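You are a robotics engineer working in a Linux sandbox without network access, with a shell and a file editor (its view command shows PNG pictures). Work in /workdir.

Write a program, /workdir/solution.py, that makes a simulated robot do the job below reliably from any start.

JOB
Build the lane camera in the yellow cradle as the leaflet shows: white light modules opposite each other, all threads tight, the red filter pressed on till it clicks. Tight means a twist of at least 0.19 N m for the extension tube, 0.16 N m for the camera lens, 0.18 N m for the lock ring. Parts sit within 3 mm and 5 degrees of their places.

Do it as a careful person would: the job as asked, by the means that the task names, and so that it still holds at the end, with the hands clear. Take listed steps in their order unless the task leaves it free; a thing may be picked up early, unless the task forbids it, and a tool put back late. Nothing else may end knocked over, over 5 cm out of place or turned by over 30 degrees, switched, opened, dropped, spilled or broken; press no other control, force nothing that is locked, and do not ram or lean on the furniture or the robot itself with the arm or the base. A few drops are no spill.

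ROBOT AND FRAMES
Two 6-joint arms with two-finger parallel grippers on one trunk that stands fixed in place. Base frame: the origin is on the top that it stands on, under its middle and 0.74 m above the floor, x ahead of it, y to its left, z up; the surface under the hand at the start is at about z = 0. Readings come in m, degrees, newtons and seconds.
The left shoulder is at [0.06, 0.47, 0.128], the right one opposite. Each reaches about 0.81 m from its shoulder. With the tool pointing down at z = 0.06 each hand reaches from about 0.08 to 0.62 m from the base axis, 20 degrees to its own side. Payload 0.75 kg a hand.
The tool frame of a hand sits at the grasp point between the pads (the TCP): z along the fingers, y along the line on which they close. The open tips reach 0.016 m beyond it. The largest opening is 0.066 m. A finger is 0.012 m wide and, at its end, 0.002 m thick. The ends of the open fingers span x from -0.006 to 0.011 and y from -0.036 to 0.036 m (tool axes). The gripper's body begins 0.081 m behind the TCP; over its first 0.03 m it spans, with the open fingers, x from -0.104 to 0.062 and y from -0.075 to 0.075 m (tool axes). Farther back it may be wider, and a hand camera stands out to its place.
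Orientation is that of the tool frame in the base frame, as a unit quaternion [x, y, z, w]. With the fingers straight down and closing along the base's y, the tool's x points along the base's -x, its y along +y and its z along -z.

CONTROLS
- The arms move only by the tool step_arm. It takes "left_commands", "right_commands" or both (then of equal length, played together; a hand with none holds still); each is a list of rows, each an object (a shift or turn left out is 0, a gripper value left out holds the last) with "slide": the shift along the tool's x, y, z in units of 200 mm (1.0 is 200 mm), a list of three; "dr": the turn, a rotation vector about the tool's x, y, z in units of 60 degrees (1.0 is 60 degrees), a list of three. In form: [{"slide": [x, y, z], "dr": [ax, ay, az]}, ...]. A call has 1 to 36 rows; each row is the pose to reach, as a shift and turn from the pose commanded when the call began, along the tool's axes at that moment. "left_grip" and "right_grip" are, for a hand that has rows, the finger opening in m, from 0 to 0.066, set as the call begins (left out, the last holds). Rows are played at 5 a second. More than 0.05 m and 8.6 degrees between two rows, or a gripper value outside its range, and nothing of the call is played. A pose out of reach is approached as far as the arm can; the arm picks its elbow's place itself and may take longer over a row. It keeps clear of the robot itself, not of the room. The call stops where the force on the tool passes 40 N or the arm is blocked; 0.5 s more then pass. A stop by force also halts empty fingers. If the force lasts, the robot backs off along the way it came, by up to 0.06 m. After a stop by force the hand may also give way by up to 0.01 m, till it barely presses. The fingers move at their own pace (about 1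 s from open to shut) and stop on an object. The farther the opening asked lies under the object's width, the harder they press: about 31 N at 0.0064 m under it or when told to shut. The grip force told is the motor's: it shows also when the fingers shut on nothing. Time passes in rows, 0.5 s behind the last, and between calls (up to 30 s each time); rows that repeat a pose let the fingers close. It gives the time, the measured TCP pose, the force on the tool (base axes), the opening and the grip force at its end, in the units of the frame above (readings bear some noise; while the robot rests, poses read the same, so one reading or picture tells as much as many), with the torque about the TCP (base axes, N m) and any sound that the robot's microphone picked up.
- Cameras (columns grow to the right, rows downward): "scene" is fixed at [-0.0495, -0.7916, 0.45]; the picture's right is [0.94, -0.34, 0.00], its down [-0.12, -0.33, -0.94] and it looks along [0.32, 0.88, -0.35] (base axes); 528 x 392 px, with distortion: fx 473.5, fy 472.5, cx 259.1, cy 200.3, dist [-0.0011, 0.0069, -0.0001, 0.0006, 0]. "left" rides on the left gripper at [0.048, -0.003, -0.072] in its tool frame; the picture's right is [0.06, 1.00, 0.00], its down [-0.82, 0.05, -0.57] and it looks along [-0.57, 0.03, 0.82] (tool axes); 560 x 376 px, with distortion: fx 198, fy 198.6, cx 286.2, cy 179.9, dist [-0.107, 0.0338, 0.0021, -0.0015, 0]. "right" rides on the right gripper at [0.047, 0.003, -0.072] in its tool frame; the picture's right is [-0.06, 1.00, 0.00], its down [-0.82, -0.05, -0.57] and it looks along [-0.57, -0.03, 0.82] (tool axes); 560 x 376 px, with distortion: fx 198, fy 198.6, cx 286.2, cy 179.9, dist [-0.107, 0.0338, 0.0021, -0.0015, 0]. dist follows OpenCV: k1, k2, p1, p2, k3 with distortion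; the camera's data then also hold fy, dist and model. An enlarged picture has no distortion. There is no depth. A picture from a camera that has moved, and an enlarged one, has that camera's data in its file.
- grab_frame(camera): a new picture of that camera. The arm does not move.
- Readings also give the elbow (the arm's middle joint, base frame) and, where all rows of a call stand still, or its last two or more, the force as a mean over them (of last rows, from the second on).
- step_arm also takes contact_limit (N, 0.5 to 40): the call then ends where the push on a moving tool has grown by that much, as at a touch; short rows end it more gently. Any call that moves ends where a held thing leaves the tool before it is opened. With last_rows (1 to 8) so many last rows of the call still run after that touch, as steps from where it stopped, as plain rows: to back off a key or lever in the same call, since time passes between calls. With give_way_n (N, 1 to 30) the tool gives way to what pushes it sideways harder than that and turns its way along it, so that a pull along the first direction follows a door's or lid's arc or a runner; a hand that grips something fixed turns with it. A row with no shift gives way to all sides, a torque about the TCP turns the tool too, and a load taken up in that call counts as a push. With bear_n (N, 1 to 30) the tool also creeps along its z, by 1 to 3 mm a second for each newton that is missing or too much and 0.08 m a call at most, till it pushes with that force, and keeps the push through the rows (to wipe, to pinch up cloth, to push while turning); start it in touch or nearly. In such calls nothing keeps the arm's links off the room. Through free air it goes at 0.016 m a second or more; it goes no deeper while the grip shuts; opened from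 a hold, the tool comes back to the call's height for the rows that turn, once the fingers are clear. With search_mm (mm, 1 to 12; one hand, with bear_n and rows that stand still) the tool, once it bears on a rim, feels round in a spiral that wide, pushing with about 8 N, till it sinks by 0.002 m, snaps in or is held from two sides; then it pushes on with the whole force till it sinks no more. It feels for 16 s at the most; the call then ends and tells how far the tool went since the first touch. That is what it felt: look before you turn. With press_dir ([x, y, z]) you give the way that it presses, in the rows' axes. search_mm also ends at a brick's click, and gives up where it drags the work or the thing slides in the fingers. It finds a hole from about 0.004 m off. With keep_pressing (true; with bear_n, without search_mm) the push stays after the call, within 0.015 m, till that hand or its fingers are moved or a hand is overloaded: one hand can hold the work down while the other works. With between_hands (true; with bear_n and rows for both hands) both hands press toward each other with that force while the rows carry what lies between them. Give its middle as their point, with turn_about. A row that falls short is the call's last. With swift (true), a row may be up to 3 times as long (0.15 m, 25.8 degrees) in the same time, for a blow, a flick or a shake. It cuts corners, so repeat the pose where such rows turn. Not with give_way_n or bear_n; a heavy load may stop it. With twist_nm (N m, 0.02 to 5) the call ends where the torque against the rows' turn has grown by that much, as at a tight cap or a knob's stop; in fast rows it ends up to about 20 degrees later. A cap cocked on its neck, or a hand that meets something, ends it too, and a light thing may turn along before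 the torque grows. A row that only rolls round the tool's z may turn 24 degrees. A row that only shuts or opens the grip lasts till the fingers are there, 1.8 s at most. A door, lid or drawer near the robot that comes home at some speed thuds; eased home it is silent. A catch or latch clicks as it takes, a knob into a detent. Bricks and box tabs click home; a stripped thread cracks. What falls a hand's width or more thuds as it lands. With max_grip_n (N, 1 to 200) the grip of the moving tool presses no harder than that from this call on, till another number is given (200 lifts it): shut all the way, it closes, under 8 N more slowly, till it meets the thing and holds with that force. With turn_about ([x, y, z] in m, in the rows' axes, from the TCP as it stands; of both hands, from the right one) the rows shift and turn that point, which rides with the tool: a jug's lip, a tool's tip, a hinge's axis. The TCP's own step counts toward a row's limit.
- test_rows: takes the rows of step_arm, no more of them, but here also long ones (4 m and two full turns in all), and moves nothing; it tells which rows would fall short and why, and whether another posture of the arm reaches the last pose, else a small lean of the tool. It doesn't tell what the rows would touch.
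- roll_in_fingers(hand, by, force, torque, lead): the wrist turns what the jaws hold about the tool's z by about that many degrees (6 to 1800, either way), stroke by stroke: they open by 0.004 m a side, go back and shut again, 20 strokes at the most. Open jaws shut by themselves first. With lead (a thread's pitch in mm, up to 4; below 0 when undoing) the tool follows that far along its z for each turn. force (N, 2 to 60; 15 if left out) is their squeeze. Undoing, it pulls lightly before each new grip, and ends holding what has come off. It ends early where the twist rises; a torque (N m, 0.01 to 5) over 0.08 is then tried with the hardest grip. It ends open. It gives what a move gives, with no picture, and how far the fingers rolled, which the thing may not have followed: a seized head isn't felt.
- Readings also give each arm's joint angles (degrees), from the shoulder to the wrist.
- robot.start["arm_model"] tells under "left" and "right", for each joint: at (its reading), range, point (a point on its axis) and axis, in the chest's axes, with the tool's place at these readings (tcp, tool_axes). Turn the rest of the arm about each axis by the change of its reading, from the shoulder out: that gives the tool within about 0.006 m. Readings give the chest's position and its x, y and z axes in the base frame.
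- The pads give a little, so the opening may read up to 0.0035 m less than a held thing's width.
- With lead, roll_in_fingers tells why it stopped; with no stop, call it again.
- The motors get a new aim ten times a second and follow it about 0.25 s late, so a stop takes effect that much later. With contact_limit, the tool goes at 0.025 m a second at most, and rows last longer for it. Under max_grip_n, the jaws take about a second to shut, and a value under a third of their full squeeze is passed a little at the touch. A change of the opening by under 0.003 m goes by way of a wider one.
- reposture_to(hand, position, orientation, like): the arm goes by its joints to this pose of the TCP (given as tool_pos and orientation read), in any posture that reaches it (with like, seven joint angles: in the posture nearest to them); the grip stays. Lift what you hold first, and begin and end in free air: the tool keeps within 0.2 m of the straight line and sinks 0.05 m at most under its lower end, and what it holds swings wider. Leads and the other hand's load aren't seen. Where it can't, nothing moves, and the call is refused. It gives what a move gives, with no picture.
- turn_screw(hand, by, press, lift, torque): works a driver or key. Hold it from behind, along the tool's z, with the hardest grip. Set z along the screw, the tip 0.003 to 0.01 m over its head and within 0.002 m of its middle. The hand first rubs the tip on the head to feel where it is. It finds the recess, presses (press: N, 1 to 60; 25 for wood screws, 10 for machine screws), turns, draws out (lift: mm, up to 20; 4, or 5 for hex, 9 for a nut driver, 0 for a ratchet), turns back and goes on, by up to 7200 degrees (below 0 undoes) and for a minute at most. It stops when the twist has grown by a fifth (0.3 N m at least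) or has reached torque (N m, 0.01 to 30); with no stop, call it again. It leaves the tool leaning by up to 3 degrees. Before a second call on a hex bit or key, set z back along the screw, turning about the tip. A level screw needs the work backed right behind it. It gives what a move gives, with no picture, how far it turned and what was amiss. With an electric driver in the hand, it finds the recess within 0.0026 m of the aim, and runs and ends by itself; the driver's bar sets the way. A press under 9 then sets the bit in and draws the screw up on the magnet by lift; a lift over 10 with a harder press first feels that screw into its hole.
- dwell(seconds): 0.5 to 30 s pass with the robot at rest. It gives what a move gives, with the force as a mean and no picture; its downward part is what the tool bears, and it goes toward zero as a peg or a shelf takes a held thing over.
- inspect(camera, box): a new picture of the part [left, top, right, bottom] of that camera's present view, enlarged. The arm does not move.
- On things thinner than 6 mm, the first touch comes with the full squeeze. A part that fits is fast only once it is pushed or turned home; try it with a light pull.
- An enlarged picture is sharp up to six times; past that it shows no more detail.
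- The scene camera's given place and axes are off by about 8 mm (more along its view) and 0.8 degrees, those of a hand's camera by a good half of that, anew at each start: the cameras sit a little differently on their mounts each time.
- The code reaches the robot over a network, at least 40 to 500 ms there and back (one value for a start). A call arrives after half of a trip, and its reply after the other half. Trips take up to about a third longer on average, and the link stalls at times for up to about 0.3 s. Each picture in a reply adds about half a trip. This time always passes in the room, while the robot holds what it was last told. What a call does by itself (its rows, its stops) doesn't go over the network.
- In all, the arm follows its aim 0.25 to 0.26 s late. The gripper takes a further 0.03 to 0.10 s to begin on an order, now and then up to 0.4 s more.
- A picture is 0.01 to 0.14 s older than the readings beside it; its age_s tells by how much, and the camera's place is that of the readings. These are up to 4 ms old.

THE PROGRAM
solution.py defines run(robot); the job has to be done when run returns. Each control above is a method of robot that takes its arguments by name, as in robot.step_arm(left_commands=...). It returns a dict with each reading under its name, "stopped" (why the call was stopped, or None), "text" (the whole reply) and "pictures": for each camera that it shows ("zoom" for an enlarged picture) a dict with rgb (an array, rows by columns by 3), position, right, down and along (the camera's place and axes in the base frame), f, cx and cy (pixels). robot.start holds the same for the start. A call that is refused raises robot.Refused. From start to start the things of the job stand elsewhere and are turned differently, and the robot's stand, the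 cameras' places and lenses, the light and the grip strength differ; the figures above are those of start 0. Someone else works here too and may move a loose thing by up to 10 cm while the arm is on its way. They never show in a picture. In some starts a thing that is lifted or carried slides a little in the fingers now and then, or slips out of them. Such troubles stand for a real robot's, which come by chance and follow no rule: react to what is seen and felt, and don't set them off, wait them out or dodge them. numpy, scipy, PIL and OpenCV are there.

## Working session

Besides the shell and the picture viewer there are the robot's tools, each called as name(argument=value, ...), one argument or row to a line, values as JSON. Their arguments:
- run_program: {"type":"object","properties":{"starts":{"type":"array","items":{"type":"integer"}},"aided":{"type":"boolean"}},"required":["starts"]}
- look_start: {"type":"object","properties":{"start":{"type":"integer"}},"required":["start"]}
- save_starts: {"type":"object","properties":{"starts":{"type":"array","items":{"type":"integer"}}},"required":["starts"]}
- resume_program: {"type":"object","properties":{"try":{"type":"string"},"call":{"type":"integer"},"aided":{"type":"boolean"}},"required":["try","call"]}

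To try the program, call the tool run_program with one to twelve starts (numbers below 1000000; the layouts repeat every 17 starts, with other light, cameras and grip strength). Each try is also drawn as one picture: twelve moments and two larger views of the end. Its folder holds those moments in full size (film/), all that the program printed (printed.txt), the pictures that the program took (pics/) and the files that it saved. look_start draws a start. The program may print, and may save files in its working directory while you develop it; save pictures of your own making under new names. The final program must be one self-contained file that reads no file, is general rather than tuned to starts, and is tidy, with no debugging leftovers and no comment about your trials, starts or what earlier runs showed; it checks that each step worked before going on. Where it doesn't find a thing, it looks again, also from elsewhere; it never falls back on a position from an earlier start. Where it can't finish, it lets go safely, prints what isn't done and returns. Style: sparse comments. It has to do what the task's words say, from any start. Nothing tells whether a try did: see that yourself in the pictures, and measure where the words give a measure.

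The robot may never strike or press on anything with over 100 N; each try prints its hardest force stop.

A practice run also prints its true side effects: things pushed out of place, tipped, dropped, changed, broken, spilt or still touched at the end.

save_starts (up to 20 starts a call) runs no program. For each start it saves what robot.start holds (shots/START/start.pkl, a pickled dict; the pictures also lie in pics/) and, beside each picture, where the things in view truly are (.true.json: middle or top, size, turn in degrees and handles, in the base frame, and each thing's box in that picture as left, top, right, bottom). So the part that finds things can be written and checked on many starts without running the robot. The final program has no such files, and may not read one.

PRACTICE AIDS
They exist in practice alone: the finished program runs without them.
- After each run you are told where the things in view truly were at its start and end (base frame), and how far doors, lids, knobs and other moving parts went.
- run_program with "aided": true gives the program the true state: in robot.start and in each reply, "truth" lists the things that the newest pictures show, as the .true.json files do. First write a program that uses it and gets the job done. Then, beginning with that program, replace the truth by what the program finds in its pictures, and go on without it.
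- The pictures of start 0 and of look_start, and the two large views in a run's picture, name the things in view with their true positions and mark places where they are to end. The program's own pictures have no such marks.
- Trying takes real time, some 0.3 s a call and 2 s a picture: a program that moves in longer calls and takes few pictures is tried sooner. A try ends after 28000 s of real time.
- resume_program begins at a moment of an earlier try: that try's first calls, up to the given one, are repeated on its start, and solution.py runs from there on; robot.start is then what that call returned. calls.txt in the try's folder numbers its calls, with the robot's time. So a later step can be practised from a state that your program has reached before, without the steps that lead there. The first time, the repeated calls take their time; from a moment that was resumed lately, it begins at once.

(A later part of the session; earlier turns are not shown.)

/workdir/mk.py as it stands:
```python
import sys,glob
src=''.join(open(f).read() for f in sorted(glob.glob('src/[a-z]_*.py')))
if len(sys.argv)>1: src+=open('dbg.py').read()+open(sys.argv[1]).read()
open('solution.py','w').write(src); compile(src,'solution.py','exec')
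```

View /workdir/tmp/a.png

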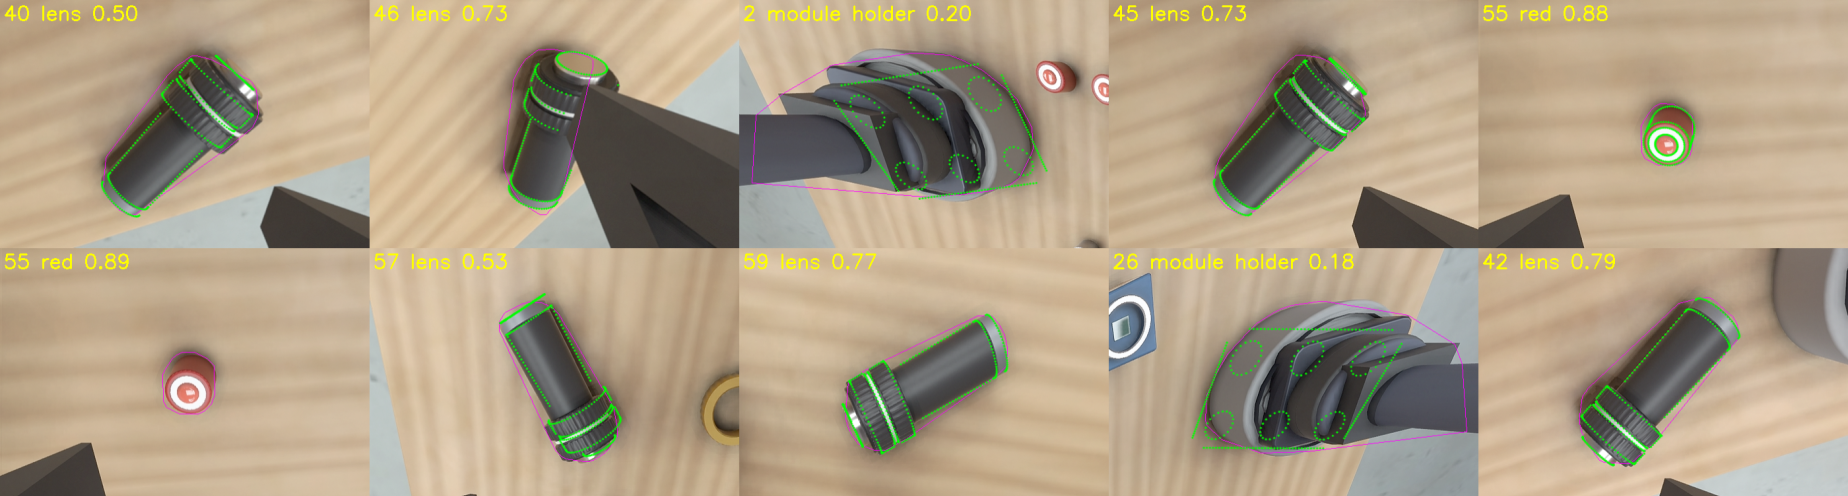

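```bash
cd /workdir && python3 mk.py && cp solution.py tmp/solution_v14.py && wc -l solution.py && python3 -c "import ast;ast.parse(open('solution.py').read());print('ok')" && grep -n -i -E "truth|open\(|imwrite|pickle|DRILL|debug" solution.py | head; python3 -m pyflakes solution.py 2>&1 | head; diff <(cat tmp/solution_v12.py) solution.py | head -150
```

```text
2109 solution.py
ok
python3.13: No module named pyflakes
1102c1102
<         near = 0 < x < 0.66 and abs(y) < 0.66 and trunk(X).min() > -0.01
---
>         near = -0.08 < x < 0.66 and abs(y) < 0.66 and trunk(X).min() > -0.01
1253a1254
> BACK_EDGE = [(0.0, 0.19, 0.2, 180, 0)]
1449c1450
<         for poses in (SURVEY, SECOND_SURVEY):
---
>         for poses in (SURVEY, BACK_EDGE + SECOND_SURVEY):
1566c1567
<         arm = hold.arm
---
>         arm, on_bench = hold.arm, item.p[2] < 0.05
1574,1576c1575,1581
<         item.turned, item.clicked = 0.0, False
<         arm.shift((0.02 + (PARTS[item.kind].entry * MM if item.p[2] > 0.05 else 0)) * UP)
<         self.check_hold(arm)
---
>         item.turned, item.clicked, grasp = 0.0, False, arm.pose()
>         arm.shift((0.02 + (0 if on_bench else PARTS[item.kind].entry * MM)) * UP)
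>         if not self.sight(arm, item, SLIDING):
>             if on_bench:
>                 self.bad_holds.append((arm, grasp))
>                 self.let_down(arm, 0.02, False)
>             raise Retry(f'the {PARTS[item.kind].name} did not come up as it was held')
1601a1607,1611
>         self.let_down(arm, height, sure)
> 
>     def let_down(self, arm, height, sure):
>         """Lower the held part onto the bench and let go. It has to be sought unless its hold was sure."""
>         item = arm.held
1769c1779
<         base, entry = self.of(part.base)[0], part.entry * MM
---
>         base, entry, deeper = self.of(part.base)[0], part.entry * MM, 0.0
1775c1785,1786
<             return carry_pose(item.local, apply(T, np.r_[aside, rise]), heading, T[:3, 2])
---
>             ray = item.p - arm.camera()[:3, 3]
>             return carry_pose(item.local, apply(T, np.r_[aside, rise]) + deeper * MM * ray / ray[2], heading, T[:3, 2])
1790c1801
<             if self.slide(arm, pocket):
---
>             if self.slide(arm, pocket, np.clip(deeper, 0, 1.5)):
1792d1802
<             self.draw_out(arm, pocket)
1793a1804,1806
>                 # A touch on the rim tells how much lower, along the line of sight, the module is than it looks.
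>                 over = self.misfit(item, pocket)[1] - part.entry
>                 deeper = 0.8 * over if abs(over) < 5.5 else 0.0
1794a1808
>             self.draw_out(arm, pocket)
1797,1798c1811,1812
<     def slide(self, arm, pocket):
<         """Lower the held part till it bears. Tells whether it went in."""
---
>     def slide(self, arm, pocket, slack):
>         """Lower the held part till it bears. Tells whether it went in, if it is slack mm lower than it looks."""
1810c1824
<         return item.clicked or beside < 4 and -5 < left < max(part.fast + 4, part.entry - 4)
---
>         return item.clicked or beside < 4 and -5 < left < max(part.fast + 4, part.entry - 4) + slack
```

run_program(
  starts=[279,280,281,282,283,284,285,286,287,288,289,290],
  aided=false,
)

```text
start 279: the program ran to its end; ended at 1206 s after 668 calls; force stops 0; side effects: none; picture: runs/031_start279/film.png
truly, at the start (base frame, m): camera body middle [0.277, 0.133, 0.026], turned 127.0 degrees; ring light housing middle [0.195, -0.165, 0.014], turned 6.0 degrees; red light module middle [0.465, -0.166, 0.011], turned 103.0 degrees; red light module middle [0.086, -0.342, 0.011], turned 108.0 degrees; red light module middle [0.075, -0.29, 0.011], turned -32.0 degrees; red light module middle [0.167, -0.315, 0.011], turned 158.0 degrees; window cover middle [0.356, -0.154, 0.008], turned 51.0 degrees; extension tube middle [0.382, 0.127, 0.012], turned 62.0 degrees; camera lens middle [0.357, 0.32, 0.044], turned 142.0 degrees; lock ring middle [0.122, -0.045, 0.007], turned -68.0 degrees; red filter middle [0.395, -0.015, 0.009], turned 76.0 degrees; module holder middle [0.3, -0.31, 0.005], turned -90.0 degrees; optics holder middle [0.32,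 0.23, 0.005], turned -90.0 degrees; leaflet middle [0.596, -0.015, 0.133], turned -89.0 degrees; brass datum pin middle [0.354, -0.486, 0.041], turned -90.0 degrees; steel nest pin middle [0.3, -0.486, 0.041], turned -90.0 degrees
truly, at the end (base frame, m): camera body middle [0.31, -0.02, 0.034], turned 90.0 degrees; ring light housing middle [0.31, -0.02, 0.118], turned 7.0 degrees; white light module middle [0.295, -0.055, 0.119], turned -65.0 degrees; red light module middle [0.287, 0.011, 0.119], turned 80.0 degrees; red light module middle [0.348, -0.016, 0.119], turned 55.0 degrees; white light module middle [0.325, 0.015, 0.119], turned 156.0 degrees; red light module middle [0.333, -0.051, 0.119], turned 49.0 degrees; red light module middle [0.272, -0.024, 0.119], turned 135.0 degrees; window cover middle [0.31, -0.02, 0.14], turned 140.0 degrees; extension tube middle [0.31, -0.02, 0.067], turned 55.0 degrees; camera lens middle [0.31, -0.02, 0.117], turned 56.0 degrees; lock ring middle [0.31, -0.02, 0.154], turned 134.0 degrees; red filter middle [0.31, -0.02, 0.165], turned 119.0 degrees; steel nest pin middle [0.246, -0.486, 0.041], turned -90.0 degrees; steel nest pin middle [0.3, -0.486, 0.041], turned -90.0 degrees; brass datum pin middle [0.354, -0.486, 0.041], turned -90.0 degrees
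The camera is built.

start 280: the program ran to its end; ended at 1256 s after 661 calls; force stops 0; side effects: none; picture: runs/031_start280/film.png
truly, at the start (base frame, m): camera body middle [0.437, 0.057, 0.026], turned 21.0 degrees; ring light housing middle [0.153, 0.167, 0.014], turned 54.0 degrees; white light module middle [0.133, -0.164, 0.011], turned 176.0 degrees; red light module middle [0.377, -0.29, 0.011], turned -80.0 degrees; red light module middle [0.176, -0.27, 0.011], turned 163.0 degrees; red light module middle [0.096, -0.084, 0.011], turned -24.0 degrees; window cover middle [0.328, -0.075, 0.008], turned -94.0 degrees; extension tube middle [0.439, 0.239, 0.012], turned 130.0 degrees; camera lens middle [0.229, 0.409, 0.044], turned -148.0 degrees; lock ring middle [0.302, 0.211, 0.007], turned -74.0 degrees; red filter middle [0.301, 0.391, 0.009], turned 95.0 degrees; module holder middle [0.3, -0.21, 0.005], turned -90.0 degrees; optics holder middle [0.32, 0.33, 0.005], turned -90.0 degrees; leaflet middle [0.589, 0.08, 0.133], turned -90.0 degrees; brass datum pin middle [0.354, -0.386, 0.041], turned -90.0 degrees; steel nest pin middle [0.3, -0.386, 0.041], turned -90.0 degrees
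truly, at the end (base frame, m): camera body middle [0.31, 0.08, 0.034], turned 90.0 degrees; ring light housing middle [0.31, 0.08, 0.118], turned 67.0 degrees; white light module middle [0.332, 0.05, 0.119], turned -132.0 degrees; red light module middle [0.324, 0.115, 0.119], turned -76.0 degrees; red light module middle [0.347, 0.085, 0.119], turned -118.0 degrees; white light module middle [0.286, 0.11, 0.119], turned 90.0 degrees; red light module middle [0.271, 0.075, 0.119], turned -101.0 degrees; red light module middle [0.294, 0.045, 0.119], turned -61.0 degrees; window cover middle [0.31, 0.079, 0.14], turned -77.0 degrees; extension tube middle [0.31, 0.08, 0.067], turned -135.0 degrees; camera lens middle [0.31, 0.08, 0.117], turned -142.0 degrees; lock ring middle [0.31, 0.08, 0.154], turned -8.0 degrees; red filter middle [0.31, 0.08, 0.165], turned 126.0 degrees; steel nest pin middle [0.246, -0.386, 0.041], turned -90.0 degrees; steel nest pin middle [0.3, -0.44, 0.041], turned -90.0 degrees; steel nest pin middle [0.3, -0.386, 0.041], turned -90.0 degrees
The camera is built.

start 281: the program ran to its end; ended at 1294 s after 655 calls; force stops 0; side effects: none; picture: runs/031_start281/film.png
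truly, at the start (base frame, m): camera body middle [0.404, 0.146, 0.026], turned 34.0 degrees; ring light housing middle [0.144, -0.159, 0.014], turned -48.0 degrees; white light module middle [0.221, -0.052, 0.011], turned -130.0 degrees; red light module middle [0.322, 0.08, 0.011], turned -173.0 degrees; red light module middle [0.434, -0.367, 0.011], turned 172.0 degrees; white light module middle [0.162, -0.34, 0.011], turned 90.0 degrees; red light module middle [0.288, -0.155, 0.011], turned -174.0 degrees; red light module middle [0.508, -0.277, 0.011], turned 50.0 degrees; window cover middle [0.413, -0.155, 0.008], turned -87.0 degrees; extension tube middle [0.311, 0.344, 0.012], turned 47.0 degrees; camera lens middle [0.126, 0.0, 0.044], turned -75.0 degrees; lock ring middle [0.408, 0.022, 0.007], turned -171.0 degrees; red filter middle [0.222, 0.057, 0.009], turned -22.0 degrees; optics holder middle [0.32, 0.23, 0.005], turned -90.0 degrees; leaflet middle [0.6, -0.001, 0.133], turned -89.0 degrees; module holder middle [0.3, -0.31, 0.005], turned -90.0 degrees
truly, at the end (base frame, m): camera body middle [0.31, -0.02, 0.034], turned 0.0 degrees; ring light housing middle [0.31, -0.02, 0.118], turned -66.0 degrees; white light module middle [0.333, 0.011, 0.119], turned -31.0 degrees; red light module middle [0.295, 0.015, 0.119], turned -164.0 degrees; red light module middle [0.326, -0.055, 0.119], turned -90.0 degrees; white light module middle [0.288, -0.051, 0.119], turned 128.0 degrees; red light module middle [0.272, -0.017, 0.119], turned -121.0 degrees; red light module middle [0.349, -0.024, 0.119], turned 104.0 degrees; window cover middle [0.31, -0.02, 0.14], turned -77.0 degrees; extension tube middle [0.31, -0.02, 0.067], turned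 40.0 degrees; camera lens middle [0.31, -0.02, 0.117], turned -56.0 degrees; lock ring middle [0.31, -0.02, 0.154], turned 132.0 degrees; red filter middle [0.31, -0.02, 0.165], turned -142.0 degrees; steel nest pin middle [0.246, -0.486, 0.041], turned -90.0 degrees; module holder middle [0.3, -0.31, 0.005], turned -90.0 degrees; steel nest pin middle [0.3, -0.486, 0.041], turned -90.0 degrees
Trying again: the red light module is not where it was
The camera is built.

start 282: the program ran to its end; ended at 1214 s after 719 calls; force stops 0; side effects: none; picture: runs/031_start282/film.png
truly, at the start (base frame, m): camera body middle [0.247, 0.243, 0.026], turned 45.0 degrees; ring light housing middle [0.119, 0.189, 0.014], turned 66.0 degrees; white light module middle [0.317, -0.114, 0.011], turned -143.0 degrees; red light module middle [0.256, -0.069, 0.011], turned 46.0 degrees; red light module middle [0.445, -0.029, 0.011], turned -118.0 degrees; white light module middle [0.346, -0.316, 0.011], turned 141.0 degrees; red light module middle [0.081, -0.143, 0.011], turned -85.0 degrees; red light module middle [0.251, -0.022, 0.011], turned 103.0 degrees; window cover middle [0.405, 0.19, 0.008], turned 11.0 degrees; extension tube middle [0.394, -0.017, 0.012], turned 67.0 degrees; camera lens middle [0.123, 0.338, 0.044], turned -85.0 degrees; lock ring middle [0.189, 0.06, 0.007], turned 85.0 degrees; red filter middle [0.41, 0.09, 0.009], turned -112.0 degrees; module holder middle [0.3, -0.21, 0.005], turned -90.0 degrees; optics holder middle [0.32, 0.33, 0.005], turned -90.0 degrees; brass datum pin middle [0.354, -0.386, 0.041], turned -90.0 degrees
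truly, at the end (base frame, m): camera body middle [0.31, 0.08, 0.034], turned -1.0 degrees; ring light housing middle [0.31, 0.08, 0.118], turned 76.0 degrees; white light module middle [0.337, 0.054, 0.119], turned -140.0 degrees; red light module middle [0.319, 0.117, 0.119], turned 19.0 degrees; red light module middle [0.346, 0.091, 0.119], turned 79.0 degrees; white light module middle [0.282, 0.106, 0.119], turned 98.0 degrees; red light module middle [0.273, 0.069, 0.119], turned -56.0 degrees; red light module middle [0.3, 0.043, 0.119], turned 73.0 degrees; window cover middle [0.309, 0.08, 0.14], turned -111.0 degrees; extension tube middle [0.31, 0.08, 0.067], turned -107.0 degrees; camera lens middle [0.31, 0.08, 0.117], turned -96.0 degrees; lock ring middle [0.31, 0.08, 0.154], turned 149.0 degrees; red filter middle [0.31, 0.08, 0.165], turned -113.0 degrees; steel nest pin middle [0.246, -0.386, 0.041], turned -90.0 degrees; steel nest pin middle [0.3, -0.44, 0.041], turned -90.0 degrees; steel nest pin middle [0.3, -0.386, 0.041], turned -90.0 degrees
Trying again: the red light module is not where it was
The camera is built.

start 283: the program ran to its end; ended at 1180 s after 634 calls; force stops 0; side effects: none; picture: runs/031_start283/film.png
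truly, at the start (base frame, m): camera body middle [0.427, 0.33, 0.026], turned -176.0 degrees; white light module middle [0.379, -0.015, 0.011], turned -163.0 degrees; red light module middle [0.351, -0.386, 0.011], turned 135.0 degrees; white light module middle [0.405, 0.058, 0.011], turned -174.0 degrees; red light module middle [0.453, -0.324, 0.011], turned 21.0 degrees; window cover middle [0.39, -0.176, 0.008], turned -163.0 degrees; extension tube middle [0.295, 0.124, 0.012], turned 138.0 degrees; camera lens middle [0.105, 0.112, 0.044], turned 127.0 degrees; lock ring middle [0.351, 0.35, 0.007], turned -73.0 degrees; red filter middle [0.508, 0.23, 0.009], turned -64.0 degrees; optics holder middle [0.32, 0.23, 0.005], turned -90.0 degrees; module holder middle [0.3, -0.31, 0.005], turned -90.0 degrees; leaflet middle [0.591, -0.03, 0.133], turned -88.0 degrees; steel nest pin middle [0.3, -0.486, 0.041], turned -90.0 degrees; brass datum pin middle [0.354, -0.486, 0.041], turned -90.0 degrees; steel nest pin middle [0.246, -0.486, 0.041], turned -90.0 degrees
truly, at the end (base frame, m): camera body middle [0.31, -0.02, 0.034], turned 179.0 degrees; ring light housing middle [0.31, -0.02, 0.118], turned -50.0 degrees; white light module middle [0.297, -0.056, 0.119], turned -78.0 degrees; red light module middle [0.334, -0.049, 0.119], turned -28.0 degrees; red light module middle [0.347, -0.013, 0.119], turned 101.0 degrees; white light module middle [0.322, 0.016, 0.119], turned 77.0 degrees; red light module middle [0.284, 0.01, 0.119], turned 152.0 degrees; red light module middle [0.272, -0.027, 0.119], turned 20.0 degrees; window cover middle [0.31, -0.02, 0.14], turned -150.0 degrees; extension tube middle [0.31, -0.02, 0.067], turned 146.0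 degrees; camera lens middle [0.31, -0.02, 0.117], turned 87.0 degrees; lock ring middle [0.31, -0.02, 0.154], turned -100.0 degrees; red filter middle [0.31, -0.02, 0.165], turned -125.0 degrees; steel nest pin middle [0.246, -0.486, 0.041], turned -90.0 degrees; steel nest pin middle [0.3, -0.486, 0.041], turned -90.0 degrees; steel nest pin middle [0.3, -0.54, 0.041], turned -90.0 degrees
The camera is built.

start 284: the program ran to its end; ended at 1135 s after 641 calls; force stops 0; side effects: none; picture: runs/031_start284/film.png
truly, at the start (base frame, m): camera body middle [0.161, 0.093, 0.026], turned 1.0 degrees; ring light housing middle [0.14, -0.034, 0.014], turned 122.0 degrees; white light module middle [0.491, -0.307, 0.011], turned -44.0 degrees; red light module middle [0.276, -0.174, 0.011], turned -154.0 degrees; red light module middle [0.429, -0.21, 0.011], turned -29.0 degrees; white light module middle [0.437, -0.372, 0.011], turned -60.0 degrees; red light module middle [0.291, -0.111, 0.011], turned 56.0 degrees; red light module middle [0.203, -0.198, 0.011], turned 67.0 degrees; window cover middle [0.391, -0.098, 0.008], turned 91.0 degrees; camera lens middle [0.367, 0.154, 0.044], turned -55.0 degrees; lock ring middle [0.304, 0.402, 0.007], turned 85.0 degrees; red filter middle [0.28, -0.064, 0.009], turned -6.0 degrees; module holder middle [0.3, -0.26, 0.005], turned -90.0 degrees; leaflet middle [0.589, 0.058, 0.133], turned -93.0 degrees; optics holder middle [0.32, 0.28, 0.005], turned -90.0 degrees; brass datum pin middle [0.354, -0.436, 0.041], turned -90.0 degrees
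truly, at the end (base frame, m): camera body middle [0.31, 0.03, 0.034], turned 0.0 degrees; ring light housing middle [0.31, 0.03, 0.118], turned 119.0 degrees; white light module middle [0.29, -0.003, 0.119], turned 1.0 degrees; red light module middle [0.328, -0.003, 0.119], turned -93.0 degrees; red light module middle [0.272, 0.031, 0.119], turned -102.0 degrees; white light module middle [0.329, 0.063, 0.119], turned 46.0 degrees; red light module middle [0.348, 0.029, 0.119], turned 162.0 degrees; red light module middle [0.291, 0.063, 0.119], turned 157.0 degrees; window cover middle [0.31, 0.03, 0.14], turned 131.0 degrees; extension tube middle [0.31, 0.03, 0.067], turned 112.0 degrees; camera lens middle [0.31, 0.03, 0.117], turned -67.0 degrees; lock ring middle [0.31, 0.03, 0.154], turned -63.0 degrees; red filter middle [0.31, 0.03, 0.165], turned 40.0 degrees; steel nest pin middle [0.246, -0.436, 0.041], turned -90.0 degrees; steel nest pin middle [0.3, -0.436, 0.041], turned -90.0 degrees; steel nest pin middle [0.3, -0.49, 0.041], turned -90.0 degrees
The camera is built.

start 285: the program ran to its end; ended at 955 s after 545 calls; force stops 0; side effects: none; picture: runs/031_start285/film.png
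truly, at the start (base frame, m): camera body middle [0.101, -0.139, 0.026], turned 82.0 degrees; ring light housing middle [0.134, -0.029, 0.014], turned 174.0 degrees; white light module middle [0.359, -0.352, 0.011], turned -57.0 degrees; red light module middle [0.387, -0.299, 0.011], turned 98.0 degrees; red light module middle [0.028, -0.173, 0.011], turned 8.0 degrees; white light module middle [0.21, -0.155, 0.011], turned -110.0 degrees; red light module middle [0.154, -0.248, 0.011], turned 64.0 degrees; red light module middle [0.21, -0.196, 0.011], turned -104.0 degrees; window cover middle [0.357, -0.176, 0.008], turned 105.0 degrees; extension tube middle [0.257, 0.349, 0.012], turned 32.0 degrees; camera lens middle [0.385, 0.135, 0.044], turned 99.0 degrees; lock ring middle [0.364, 0.043, 0.007], turned -30.0 degrees; red filter middle [0.265, 0.124, 0.009], turned -118.0 degrees; leaflet middle [0.55, -0.035, 0.133], turned -90.0 degrees; optics holder middle [0.27, 0.23, 0.005], turned -90.0 degrees; module holder middle [0.25, -0.31, 0.005], turned -90.0 degrees
truly, at the end (base frame, m): camera body middle [0.26, -0.02, 0.034], turned 90.0 degrees; ring light housing middle [0.261, -0.019, 0.118], turned 172.0 degrees; white light module middle [0.237, -0.05, 0.119], turned -19.0 degrees; red light module middle [0.247, 0.016, 0.119], turned 150.0 degrees; red light module middle [0.275, -0.055, 0.119], turned 15.0 degrees; white light module middle [0.285, 0.01, 0.119], turned -179.0 degrees; red light module middle [0.222, -0.014, 0.119], turned 1.0 degrees; red light module middle [0.298, -0.025, 0.119], turned -154.0 degrees; window cover middle [0.26, -0.019, 0.14], turned 119.0 degrees; extension tube middle [0.26, -0.02, 0.067], turned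 23.0 degrees; camera lens middle [0.26, -0.02, 0.117], turned 89.0 degrees; lock ring middle [0.26, -0.02, 0.154], turned 138.0 degrees; red filter middle [0.26, -0.02, 0.165], turned -104.0 degrees; steel nest pin middle [0.25, -0.486, 0.041], turned -90.0 degrees; steel nest pin middle [0.196, -0.486, 0.041], turned -90.0 degrees; brass datum pin middle [0.304, -0.486, 0.041], turned -90.0 degrees
Trying again: the ring light housing is not where it was
The camera is built.

start 286: the program ran to its end; ended at 1175 s after 737 calls; force stops 0; side effects: none; picture: runs/031_start286/film.png
truly, at the start (base frame, m): camera body middle [0.111, 0.001, 0.026], turned 35.0 degrees; ring light housing middle [0.229, -0.152, 0.014], turned -100.0 degrees; white light module middle [0.248, 0.001, 0.011], turned -89.0 degrees; red light module middle [0.394, -0.392, 0.011], turned -146.0 degrees; red light module middle [0.419, 0.078, 0.011], turned 78.0 degrees; white light module middle [0.202, 0.071, 0.011], turned 105.0 degrees; red light module middle [0.324, -0.417, 0.011], turned -62.0 degrees; window cover middle [0.37, -0.174, 0.008], turned 97.0 degrees; extension tube middle [0.109, 0.161, 0.012], turned -53.0 degrees; camera lens middle [0.495, 0.226, 0.02], turned -117.0 degrees; lock ring middle [0.277, 0.092, 0.007], turned -162.0 degrees; red filter middle [0.59, 0.19, 0.009], turned 8.0 degrees; optics holder middle [0.283, 0.229, 0.005], turned -58.0 degrees; leaflet middle [0.561, -0.102, 0.133], turned -90.0 degrees; module holder middle [0.3, -0.31, 0.005], turned -90.0 degrees; steel nest pin middle [0.3, -0.486, 0.041], turned -90.0 degrees
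truly, at the end (base frame, m): camera body middle [0.31, -0.02, 0.034], turned 90.0 degrees; ring light housing middle [0.31, -0.021, 0.118], turned -101.0 degrees; white light module middle [0.303, -0.058, 0.119], turned -129.0 degrees; red light module middle [0.339, -0.046, 0.119], turned -22.0 degrees; red light module middle [0.281, 0.004, 0.119], turned -143.0 degrees; white light module middle [0.317, 0.017, 0.119], turned 95.0 degrees; red light module middle [0.274, -0.034, 0.119], turned 107.0 degrees; red light module middle [0.347, -0.008, 0.119], turned -87.0 degrees; window cover middle [0.31, -0.02, 0.14], turned 110.0 degrees; extension tube middle [0.31, -0.02, 0.067], turned -31.0 degrees; camera lens middle [0.31, -0.02, 0.117], turned 87.0 degrees; lock ring middle [0.31, -0.02, 0.154], turned 148.0 degrees; red filter middle [0.31, -0.02, 0.165], turned -67.0 degrees; steel nest pin middle [0.246, -0.486, 0.041], turned -90.0 degrees; steel nest pin middle [0.3, -0.486, 0.041], turned -90.0 degrees; brass datum pin middle [0.354, -0.486, 0.041], turned -90.0 degrees
Trying again: the lock ring is not where it was
The camera is built.

start 287: the program ran to its end; ended at 1019 s after 668 calls; force stops 0; side effects: none; picture: runs/031_start287/film.png
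truly, at the start (base frame, m): camera body middle [0.2, -0.033, 0.026], turned 72.0 degrees; ring light housing middle [0.146, -0.152, 0.014], turned 10.0 degrees; white light module middle [0.12, -0.282, 0.011], turned 42.0 degrees; red light module middle [0.201, 0.046, 0.011], turned -79.0 degrees; red light module middle [0.196, -0.327, 0.011], turned -31.0 degrees; white light module middle [0.497, -0.212, 0.011], turned -88.0 degrees; red light module middle [0.24, -0.129, 0.011], turned 74.0 degrees; red light module middle [0.421, -0.397, 0.011], turned 17.0 degrees; window cover middle [0.387, -0.108, 0.008], turned -64.0 degrees; extension tube middle [0.112, 0.197, 0.012], turned 60.0 degrees; camera lens middle [0.437, 0.197, 0.02], turned -116.0 degrees; lock ring middle [0.286, 0.171, 0.007], turned -122.0 degrees; red filter middle [0.37, 0.196, 0.009], turned 61.0 degrees; optics holder middle [0.334, 0.316, 0.005], turned -79.0 degrees; module holder middle [0.3, -0.26, 0.005], turned -90.0 degrees; leaflet middle [0.585, 0.066, 0.133], turned -87.0 degrees
truly, at the end (base frame, m): camera body middle [0.31, 0.03, 0.034], turned 90.0 degrees; ring light housing middle [0.31, 0.03, 0.118], turned 15.0 degrees; white light module middle [0.3, -0.007, 0.119], turned 42.0 degrees; red light module middle [0.347, 0.04, 0.119], turned -19.0 degrees; red light module middle [0.273, 0.02, 0.119], turned -85.0 degrees; white light module middle [0.32, 0.067, 0.119], turned -29.0 degrees; red light module middle [0.336, 0.002, 0.119], turned 179.0 degrees; red light module middle [0.283, 0.057, 0.119], turned 106.0 degrees; window cover middle [0.31, 0.029, 0.14], turned -70.0 degrees; extension tube middle [0.31, 0.03, 0.067], turned 81.0 degrees;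 camera lens middle [0.31, 0.03, 0.117], turned -26.0 degrees; lock ring middle [0.31, 0.03, 0.154], turned 173.0 degrees; red filter middle [0.31, 0.03, 0.165], turned 46.0 degrees; steel nest pin middle [0.246, -0.436, 0.041], turned -90.0 degrees; steel nest pin middle [0.3, -0.436, 0.041], turned -90.0 degrees; steel nest pin middle [0.3, -0.49, 0.041], turned -90.0 degrees
The camera is built.

start 288: the program ran to its end; ended at 1168 s after 745 calls; force stops 0; side effects: none; picture: runs/031_start288/film.png
truly, at the start (base frame, m): camera body middle [0.14, -0.074, 0.026], turned -173.0 degrees; ring light housing middle [0.255, -0.118, 0.014], turned -93.0 degrees; white light module middle [0.42, -0.371, 0.011], turned 54.0 degrees; red light module middle [0.268, -0.364, 0.011], turned 70.0 degrees; red light module middle [0.444, -0.209, 0.011], turned 3.0 degrees; white light module middle [0.097, -0.238, 0.011], turned -112.0 degrees; red light module middle [0.15, -0.143, 0.011], turned -94.0 degrees; red light module middle [0.502, -0.215, 0.011], turned 91.0 degrees; window cover middle [0.391, -0.099, 0.008], turned -102.0 degrees; extension tube middle [0.189, 0.041, 0.012], turned 107.0 degrees; camera lens middle [0.45, 0.313, 0.019], turned 102.0 degrees; lock ring middle [0.417, 0.027, 0.007], turned -84.0 degrees; red filter middle [0.233, 0.199, 0.009], turned 138.0 degrees; module holder middle [0.3, -0.26, 0.005], turned -90.0 degrees; brass datum pin middle [0.354, -0.436, 0.041], turned -90.0 degrees; steel nest pin middle [0.3, -0.436, 0.041], turned -90.0 degrees
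truly, at the end (base frame, m): camera body middle [0.31, 0.03, 0.034], turned 179.0 degrees; ring light housing middle [0.31, 0.03, 0.118], turned -88.0 degrees; white light module middle [0.343, 0.049, 0.119], turned -79.0 degrees; red light module middle [0.344, 0.011, 0.119], turned -15.0 degrees; red light module middle [0.277, 0.047, 0.119], turned -37.0 degrees; white light module middle [0.278, 0.009, 0.119], turned -139.0 degrees; red light module middle [0.311, -0.009, 0.119], turned -77.0 degrees; red light module middle [0.309, 0.068, 0.119], turned 133.0 degrees; window cover middle [0.31, 0.029, 0.14], turned -68.0 degrees; extension tube middle [0.31, 0.03, 0.067], turned 121.0 degrees; camera lens middle [0.31, 0.03, 0.117], turned -107.0 degrees; lock ring middle [0.31, 0.03, 0.154], turned -131.0 degrees; red filter middle [0.31, 0.03, 0.165], turned 108.0 degrees; steel nest pin middle [0.246, -0.436, 0.041], turned -90.0 degrees; steel nest pin middle [0.3, -0.436, 0.041], turned -90.0 degrees; steel nest pin middle [0.3, -0.49, 0.041], turned -90.0 degrees
Trying again: no camera lens is to be seen
Trying again: the white light module is not where it was
The camera is built.

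start 289: the program ran to its end; ended at 1249 s after 632 calls; force stops 0; side effects: none; picture: runs/031_start289/film.png
truly, at the start (base frame, m): camera body middle [0.483, 0.349, 0.026], turned 133.0 degrees; ring light housing middle [0.165, 0.059, 0.014], turned 48.0 degrees; white light module middle [0.242, -0.155, 0.011], turned 133.0 degrees; red light module middle [0.349, -0.285, 0.015], turned 12.0 degrees; red light module middle [0.496, -0.248, 0.011], turned -52.0 degrees; white light module middle [0.427, -0.252, 0.011], turned 177.0 degrees; red light module middle [0.146, -0.22, 0.011], turned 122.0 degrees; red light module middle [0.466, -0.293, 0.011], turned -37.0 degrees; window cover middle [0.364, -0.118, 0.008], turned -109.0 degrees; camera lens middle [0.414, 0.134, 0.044], turned 90.0 degrees; lock ring middle [0.138, 0.306, 0.007], turned -162.0 degrees; red filter middle [0.368, 0.388, 0.009], turned -73.0 degrees; optics holder middle [0.32, 0.28, 0.005], turned -90.0 degrees; leaflet middle [0.584, 0.04, 0.133], turned -91.0 degrees; module holder middle [0.3, -0.26, 0.005], turned -90.0 degrees; leaflet middle [0.418, 0.705, 0.133], turned -90.0 degrees
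truly, at the end (base frame, m): camera body middle [0.31, 0.03, 0.034], turned -1.0 degrees; ring light housing middle [0.31, 0.03, 0.118], turned 61.0 degrees; white light module middle [0.329, 0.064, 0.119], turned 86.0 degrees; red light module middle [0.349, 0.031, 0.119], turned -161.0 degrees; red light module middle [0.291, 0.063, 0.119], turned 26.0 degrees; white light module middle [0.292, -0.003, 0.119], turned -130.0 degrees; red light module middle [0.272, 0.03, 0.119], turned 49.0 degrees; red light module middle [0.33, -0.003, 0.119], turned 52.0 degrees; window cover middle [0.31, 0.03, 0.14], turned -16.0 degrees; extension tube middle [0.31, 0.03, 0.067], turned -129.0 degrees; camera lens middle [0.31, 0.03, 0.117], turned 95.0 degrees; lock ring middle [0.31, 0.03, 0.154], turned -130.0 degrees; red filter middle [0.31, 0.03, 0.165], turned -89.0 degrees; steel nest pin middle [0.246, -0.436, 0.041], turned -90.0 degrees; steel nest pin middle [0.3, -0.436, 0.041], turned -90.0 degrees; steel nest pin middle [0.3, -0.49, 0.041], turned -90.0 degrees
Trying again: the white light module is not where it was
Trying again: the white light module needs another hold
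The camera is built.

start 290: the program ran to its end; ended at 1183 s after 736 calls; force stops 1, the hardest at 41 N; side effects: none; picture: runs/031_start290/film.png
truly, at the start (base frame, m): camera body middle [0.203, 0.154, 0.026], turned -50.0 degrees; ring light housing middle [0.091, -0.152, 0.014], turned 83.0 degrees; white light module middle [0.156, -0.344, 0.011], turned 74.0 degrees; red light module middle [0.105, -0.28, 0.011], turned -26.0 degrees; red light module middle [0.174, 0.033, 0.011], turned -110.0 degrees; white light module middle [0.214, -0.065, 0.011], turned 61.0 degrees; red light module middle [0.438, -0.273, 0.011], turned 133.0 degrees; red light module middle [0.378, -0.223, 0.011], turned 132.0 degrees; window cover middle [0.337, -0.109, 0.008], turned -94.0 degrees; extension tube middle [0.378, 0.042, 0.012], turned -160.0 degrees; camera lens middle [0.383, 0.175, 0.044], turned -66.0 degrees; lock ring middle [0.131, -0.024, 0.007], turned -2.0 degrees; red filter middle [0.099, 0.184, 0.009], turned -152.0 degrees; module holder middle [0.25, -0.26, 0.005], turned -90.0 degrees; leaflet middle [0.543, 0.027, 0.133], turned -92.0 degrees; optics holder middle [0.27, 0.28, 0.005], turned -90.0 degrees
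truly, at the end (base frame, m): camera body middle [0.26, 0.03, 0.034], turned -91.0 degrees; ring light housing middle [0.26, 0.03, 0.118], turned -167.0 degrees; white light module middle [0.248, -0.006, 0.119], turned 109.0 degrees; red light module middle [0.223, 0.022, 0.119], turned -88.0 degrees; red light module middle [0.233, 0.059, 0.119], turned -81.0 degrees; white light module middle [0.271, 0.067, 0.119], turned -47.0 degrees; red light module middle [0.297, 0.039, 0.119], turned -64.0 degrees; red light module middle [0.286, 0.002, 0.119], turned -156.0 degrees; window cover middle [0.26, 0.029, 0.14], turned -156.0 degrees; extension tube middle [0.26, 0.03, 0.067], turned -155.0 degrees; camera lens middle [0.26, 0.03, 0.117], turned -60.0 degrees; lock ring middle [0.26, 0.03, 0.154], turned 74.0 degrees; red filter middle [0.26, 0.03, 0.165], turned -122.0 degrees; steel nest pin middle [0.196, -0.436, 0.041], turned -90.0 degrees; steel nest pin middle [0.25, -0.436, 0.041], turned -90.0 degrees; brass datum pin middle [0.304, -0.436, 0.041], turned -90.0 degrees
Trying again: the ring light housing has slipped in the fingers
Trying again: stopped in row 4 (left hand): the force on the tool passed its limit at 41 N (the readings are from after the stop); the commanded pose is now the measured one
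Trying again: the red light module is not where it was
The camera is built.
```

```bash
cd /workdir && ls runs/031_start290 && head -c 1500 runs/031_start290/calls.txt && echo ... && grep -n -i -E "passed its limit" runs/031_start290/calls.txt | head; grep -n -E "twist_nm|def tighten|def screw|def press|click" solution.py | head -40
```

```text
calls.txt
film
film.png
pics
printed.txt
solution.py
1 2.9 s step_arm
2 6.3 s step_arm
3 7.6 s step_arm
4 7.7 s inspect
5 9.5 s step_arm
6 9.6 s inspect
7 11.0 s step_arm
8 11.1 s inspect
9 13.1 s step_arm
10 13.3 s grab_frame
11 13.6 s inspect
12 14.3 s inspect
13 14.9 s inspect
14 15.5 s inspect
15 16.0 s inspect
16 16.3 s inspect
17 16.6 s inspect
18 16.9 s inspect
19 17.3 s inspect
20 17.6 s inspect
21 17.9 s inspect
22 18.2 s inspect
23 18.6 s inspect
24 20.6 s step_arm
25 20.7 s grab_frame
26 21.1 s inspect
27 21.7 s inspect
28 22.0 s inspect
29 22.4 s inspect
30 22.7 s inspect
31 24.9 s step_arm
32 25.1 s grab_frame
33 25.5 s inspect
34 26.2 s inspect
35 29.2 s step_arm
36 29.4 s grab_frame
37 29.8 s inspect
38 30.2 s inspect
39 30.8 s inspect
40 35.7 s step_arm
41 35.8 s grab_frame
42 42.6 s step_arm
43 42.8 s grab_frame
44 49.4 s step_arm
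45 53.7 s step_arm
46 55.0 s step_arm
47 55.1 s inspect
48 56.6 s step_arm
49 56.8 s inspect
50 58.1 s step_arm
51 58.3 s inspect
52 60.2 s step_arm
53 60.4 s grab_frame
54 62.7 s step_arm
55 62.9 s grab_frame
56 65.2 s step_arm
57 65.4 s grab_frame
58 68.6 s step_arm
59 68.7 s grab_frame
60 73.2 s step_arm
61 73.4 s grab_frame
62 80.2 s step_arm
63 80.3 s grab_frame
64 89.2 s step_arm
65 90.5 s step_arm
66 95.8 s step_arm
67 95.9 s inspect
68 97.5 s step_arm
69 97.7 s inspect
70 99.3 s step_arm
71 99.4 s inspect
72 101.0 s step_arm
73 102.5 s step_arm
74 103.9 s step_arm
75 105.5 s step_arm
76 107.1 s step_arm
77 108.4 s step_arm
78 108.5 s inspect
79 111.2 s step_arm
80 111.3 s grab...
551:        self.turned, self.clicked = 0.0, False
715:        if self.held and self.held.kind == 'filter' and any(sound in reply['text'] for sound in ('snap', 'click')):
716:            self.held.clicked = True
1575:        item.turned, item.clicked, grasp = 0.0, False, arm.pose()
1709:            return beside < 6 if item.clicked or item.turned > THREAD / 2 else beside < 3 and above < fast + 4 and tilt < 8
1824:        return item.clicked or beside < 4 and -5 < left < max(part.fast + 4, part.entry - 4) + slack
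1845:            return arm.roll(min(angle, (last - before) * sense, key=abs), np.radians(step), twist_nm=torque)
1866:    def screw(self, arm, item, yaw):
1900:    def press(self, arm, item):
1901:        """Press the held filter on till it clicks, and let go."""
1904:                if not item.clicked:
1908:        if not item.clicked:
1909:            raise Retry('the filter does not click')
2039:        if arm.held and arm.held.clicked:
```

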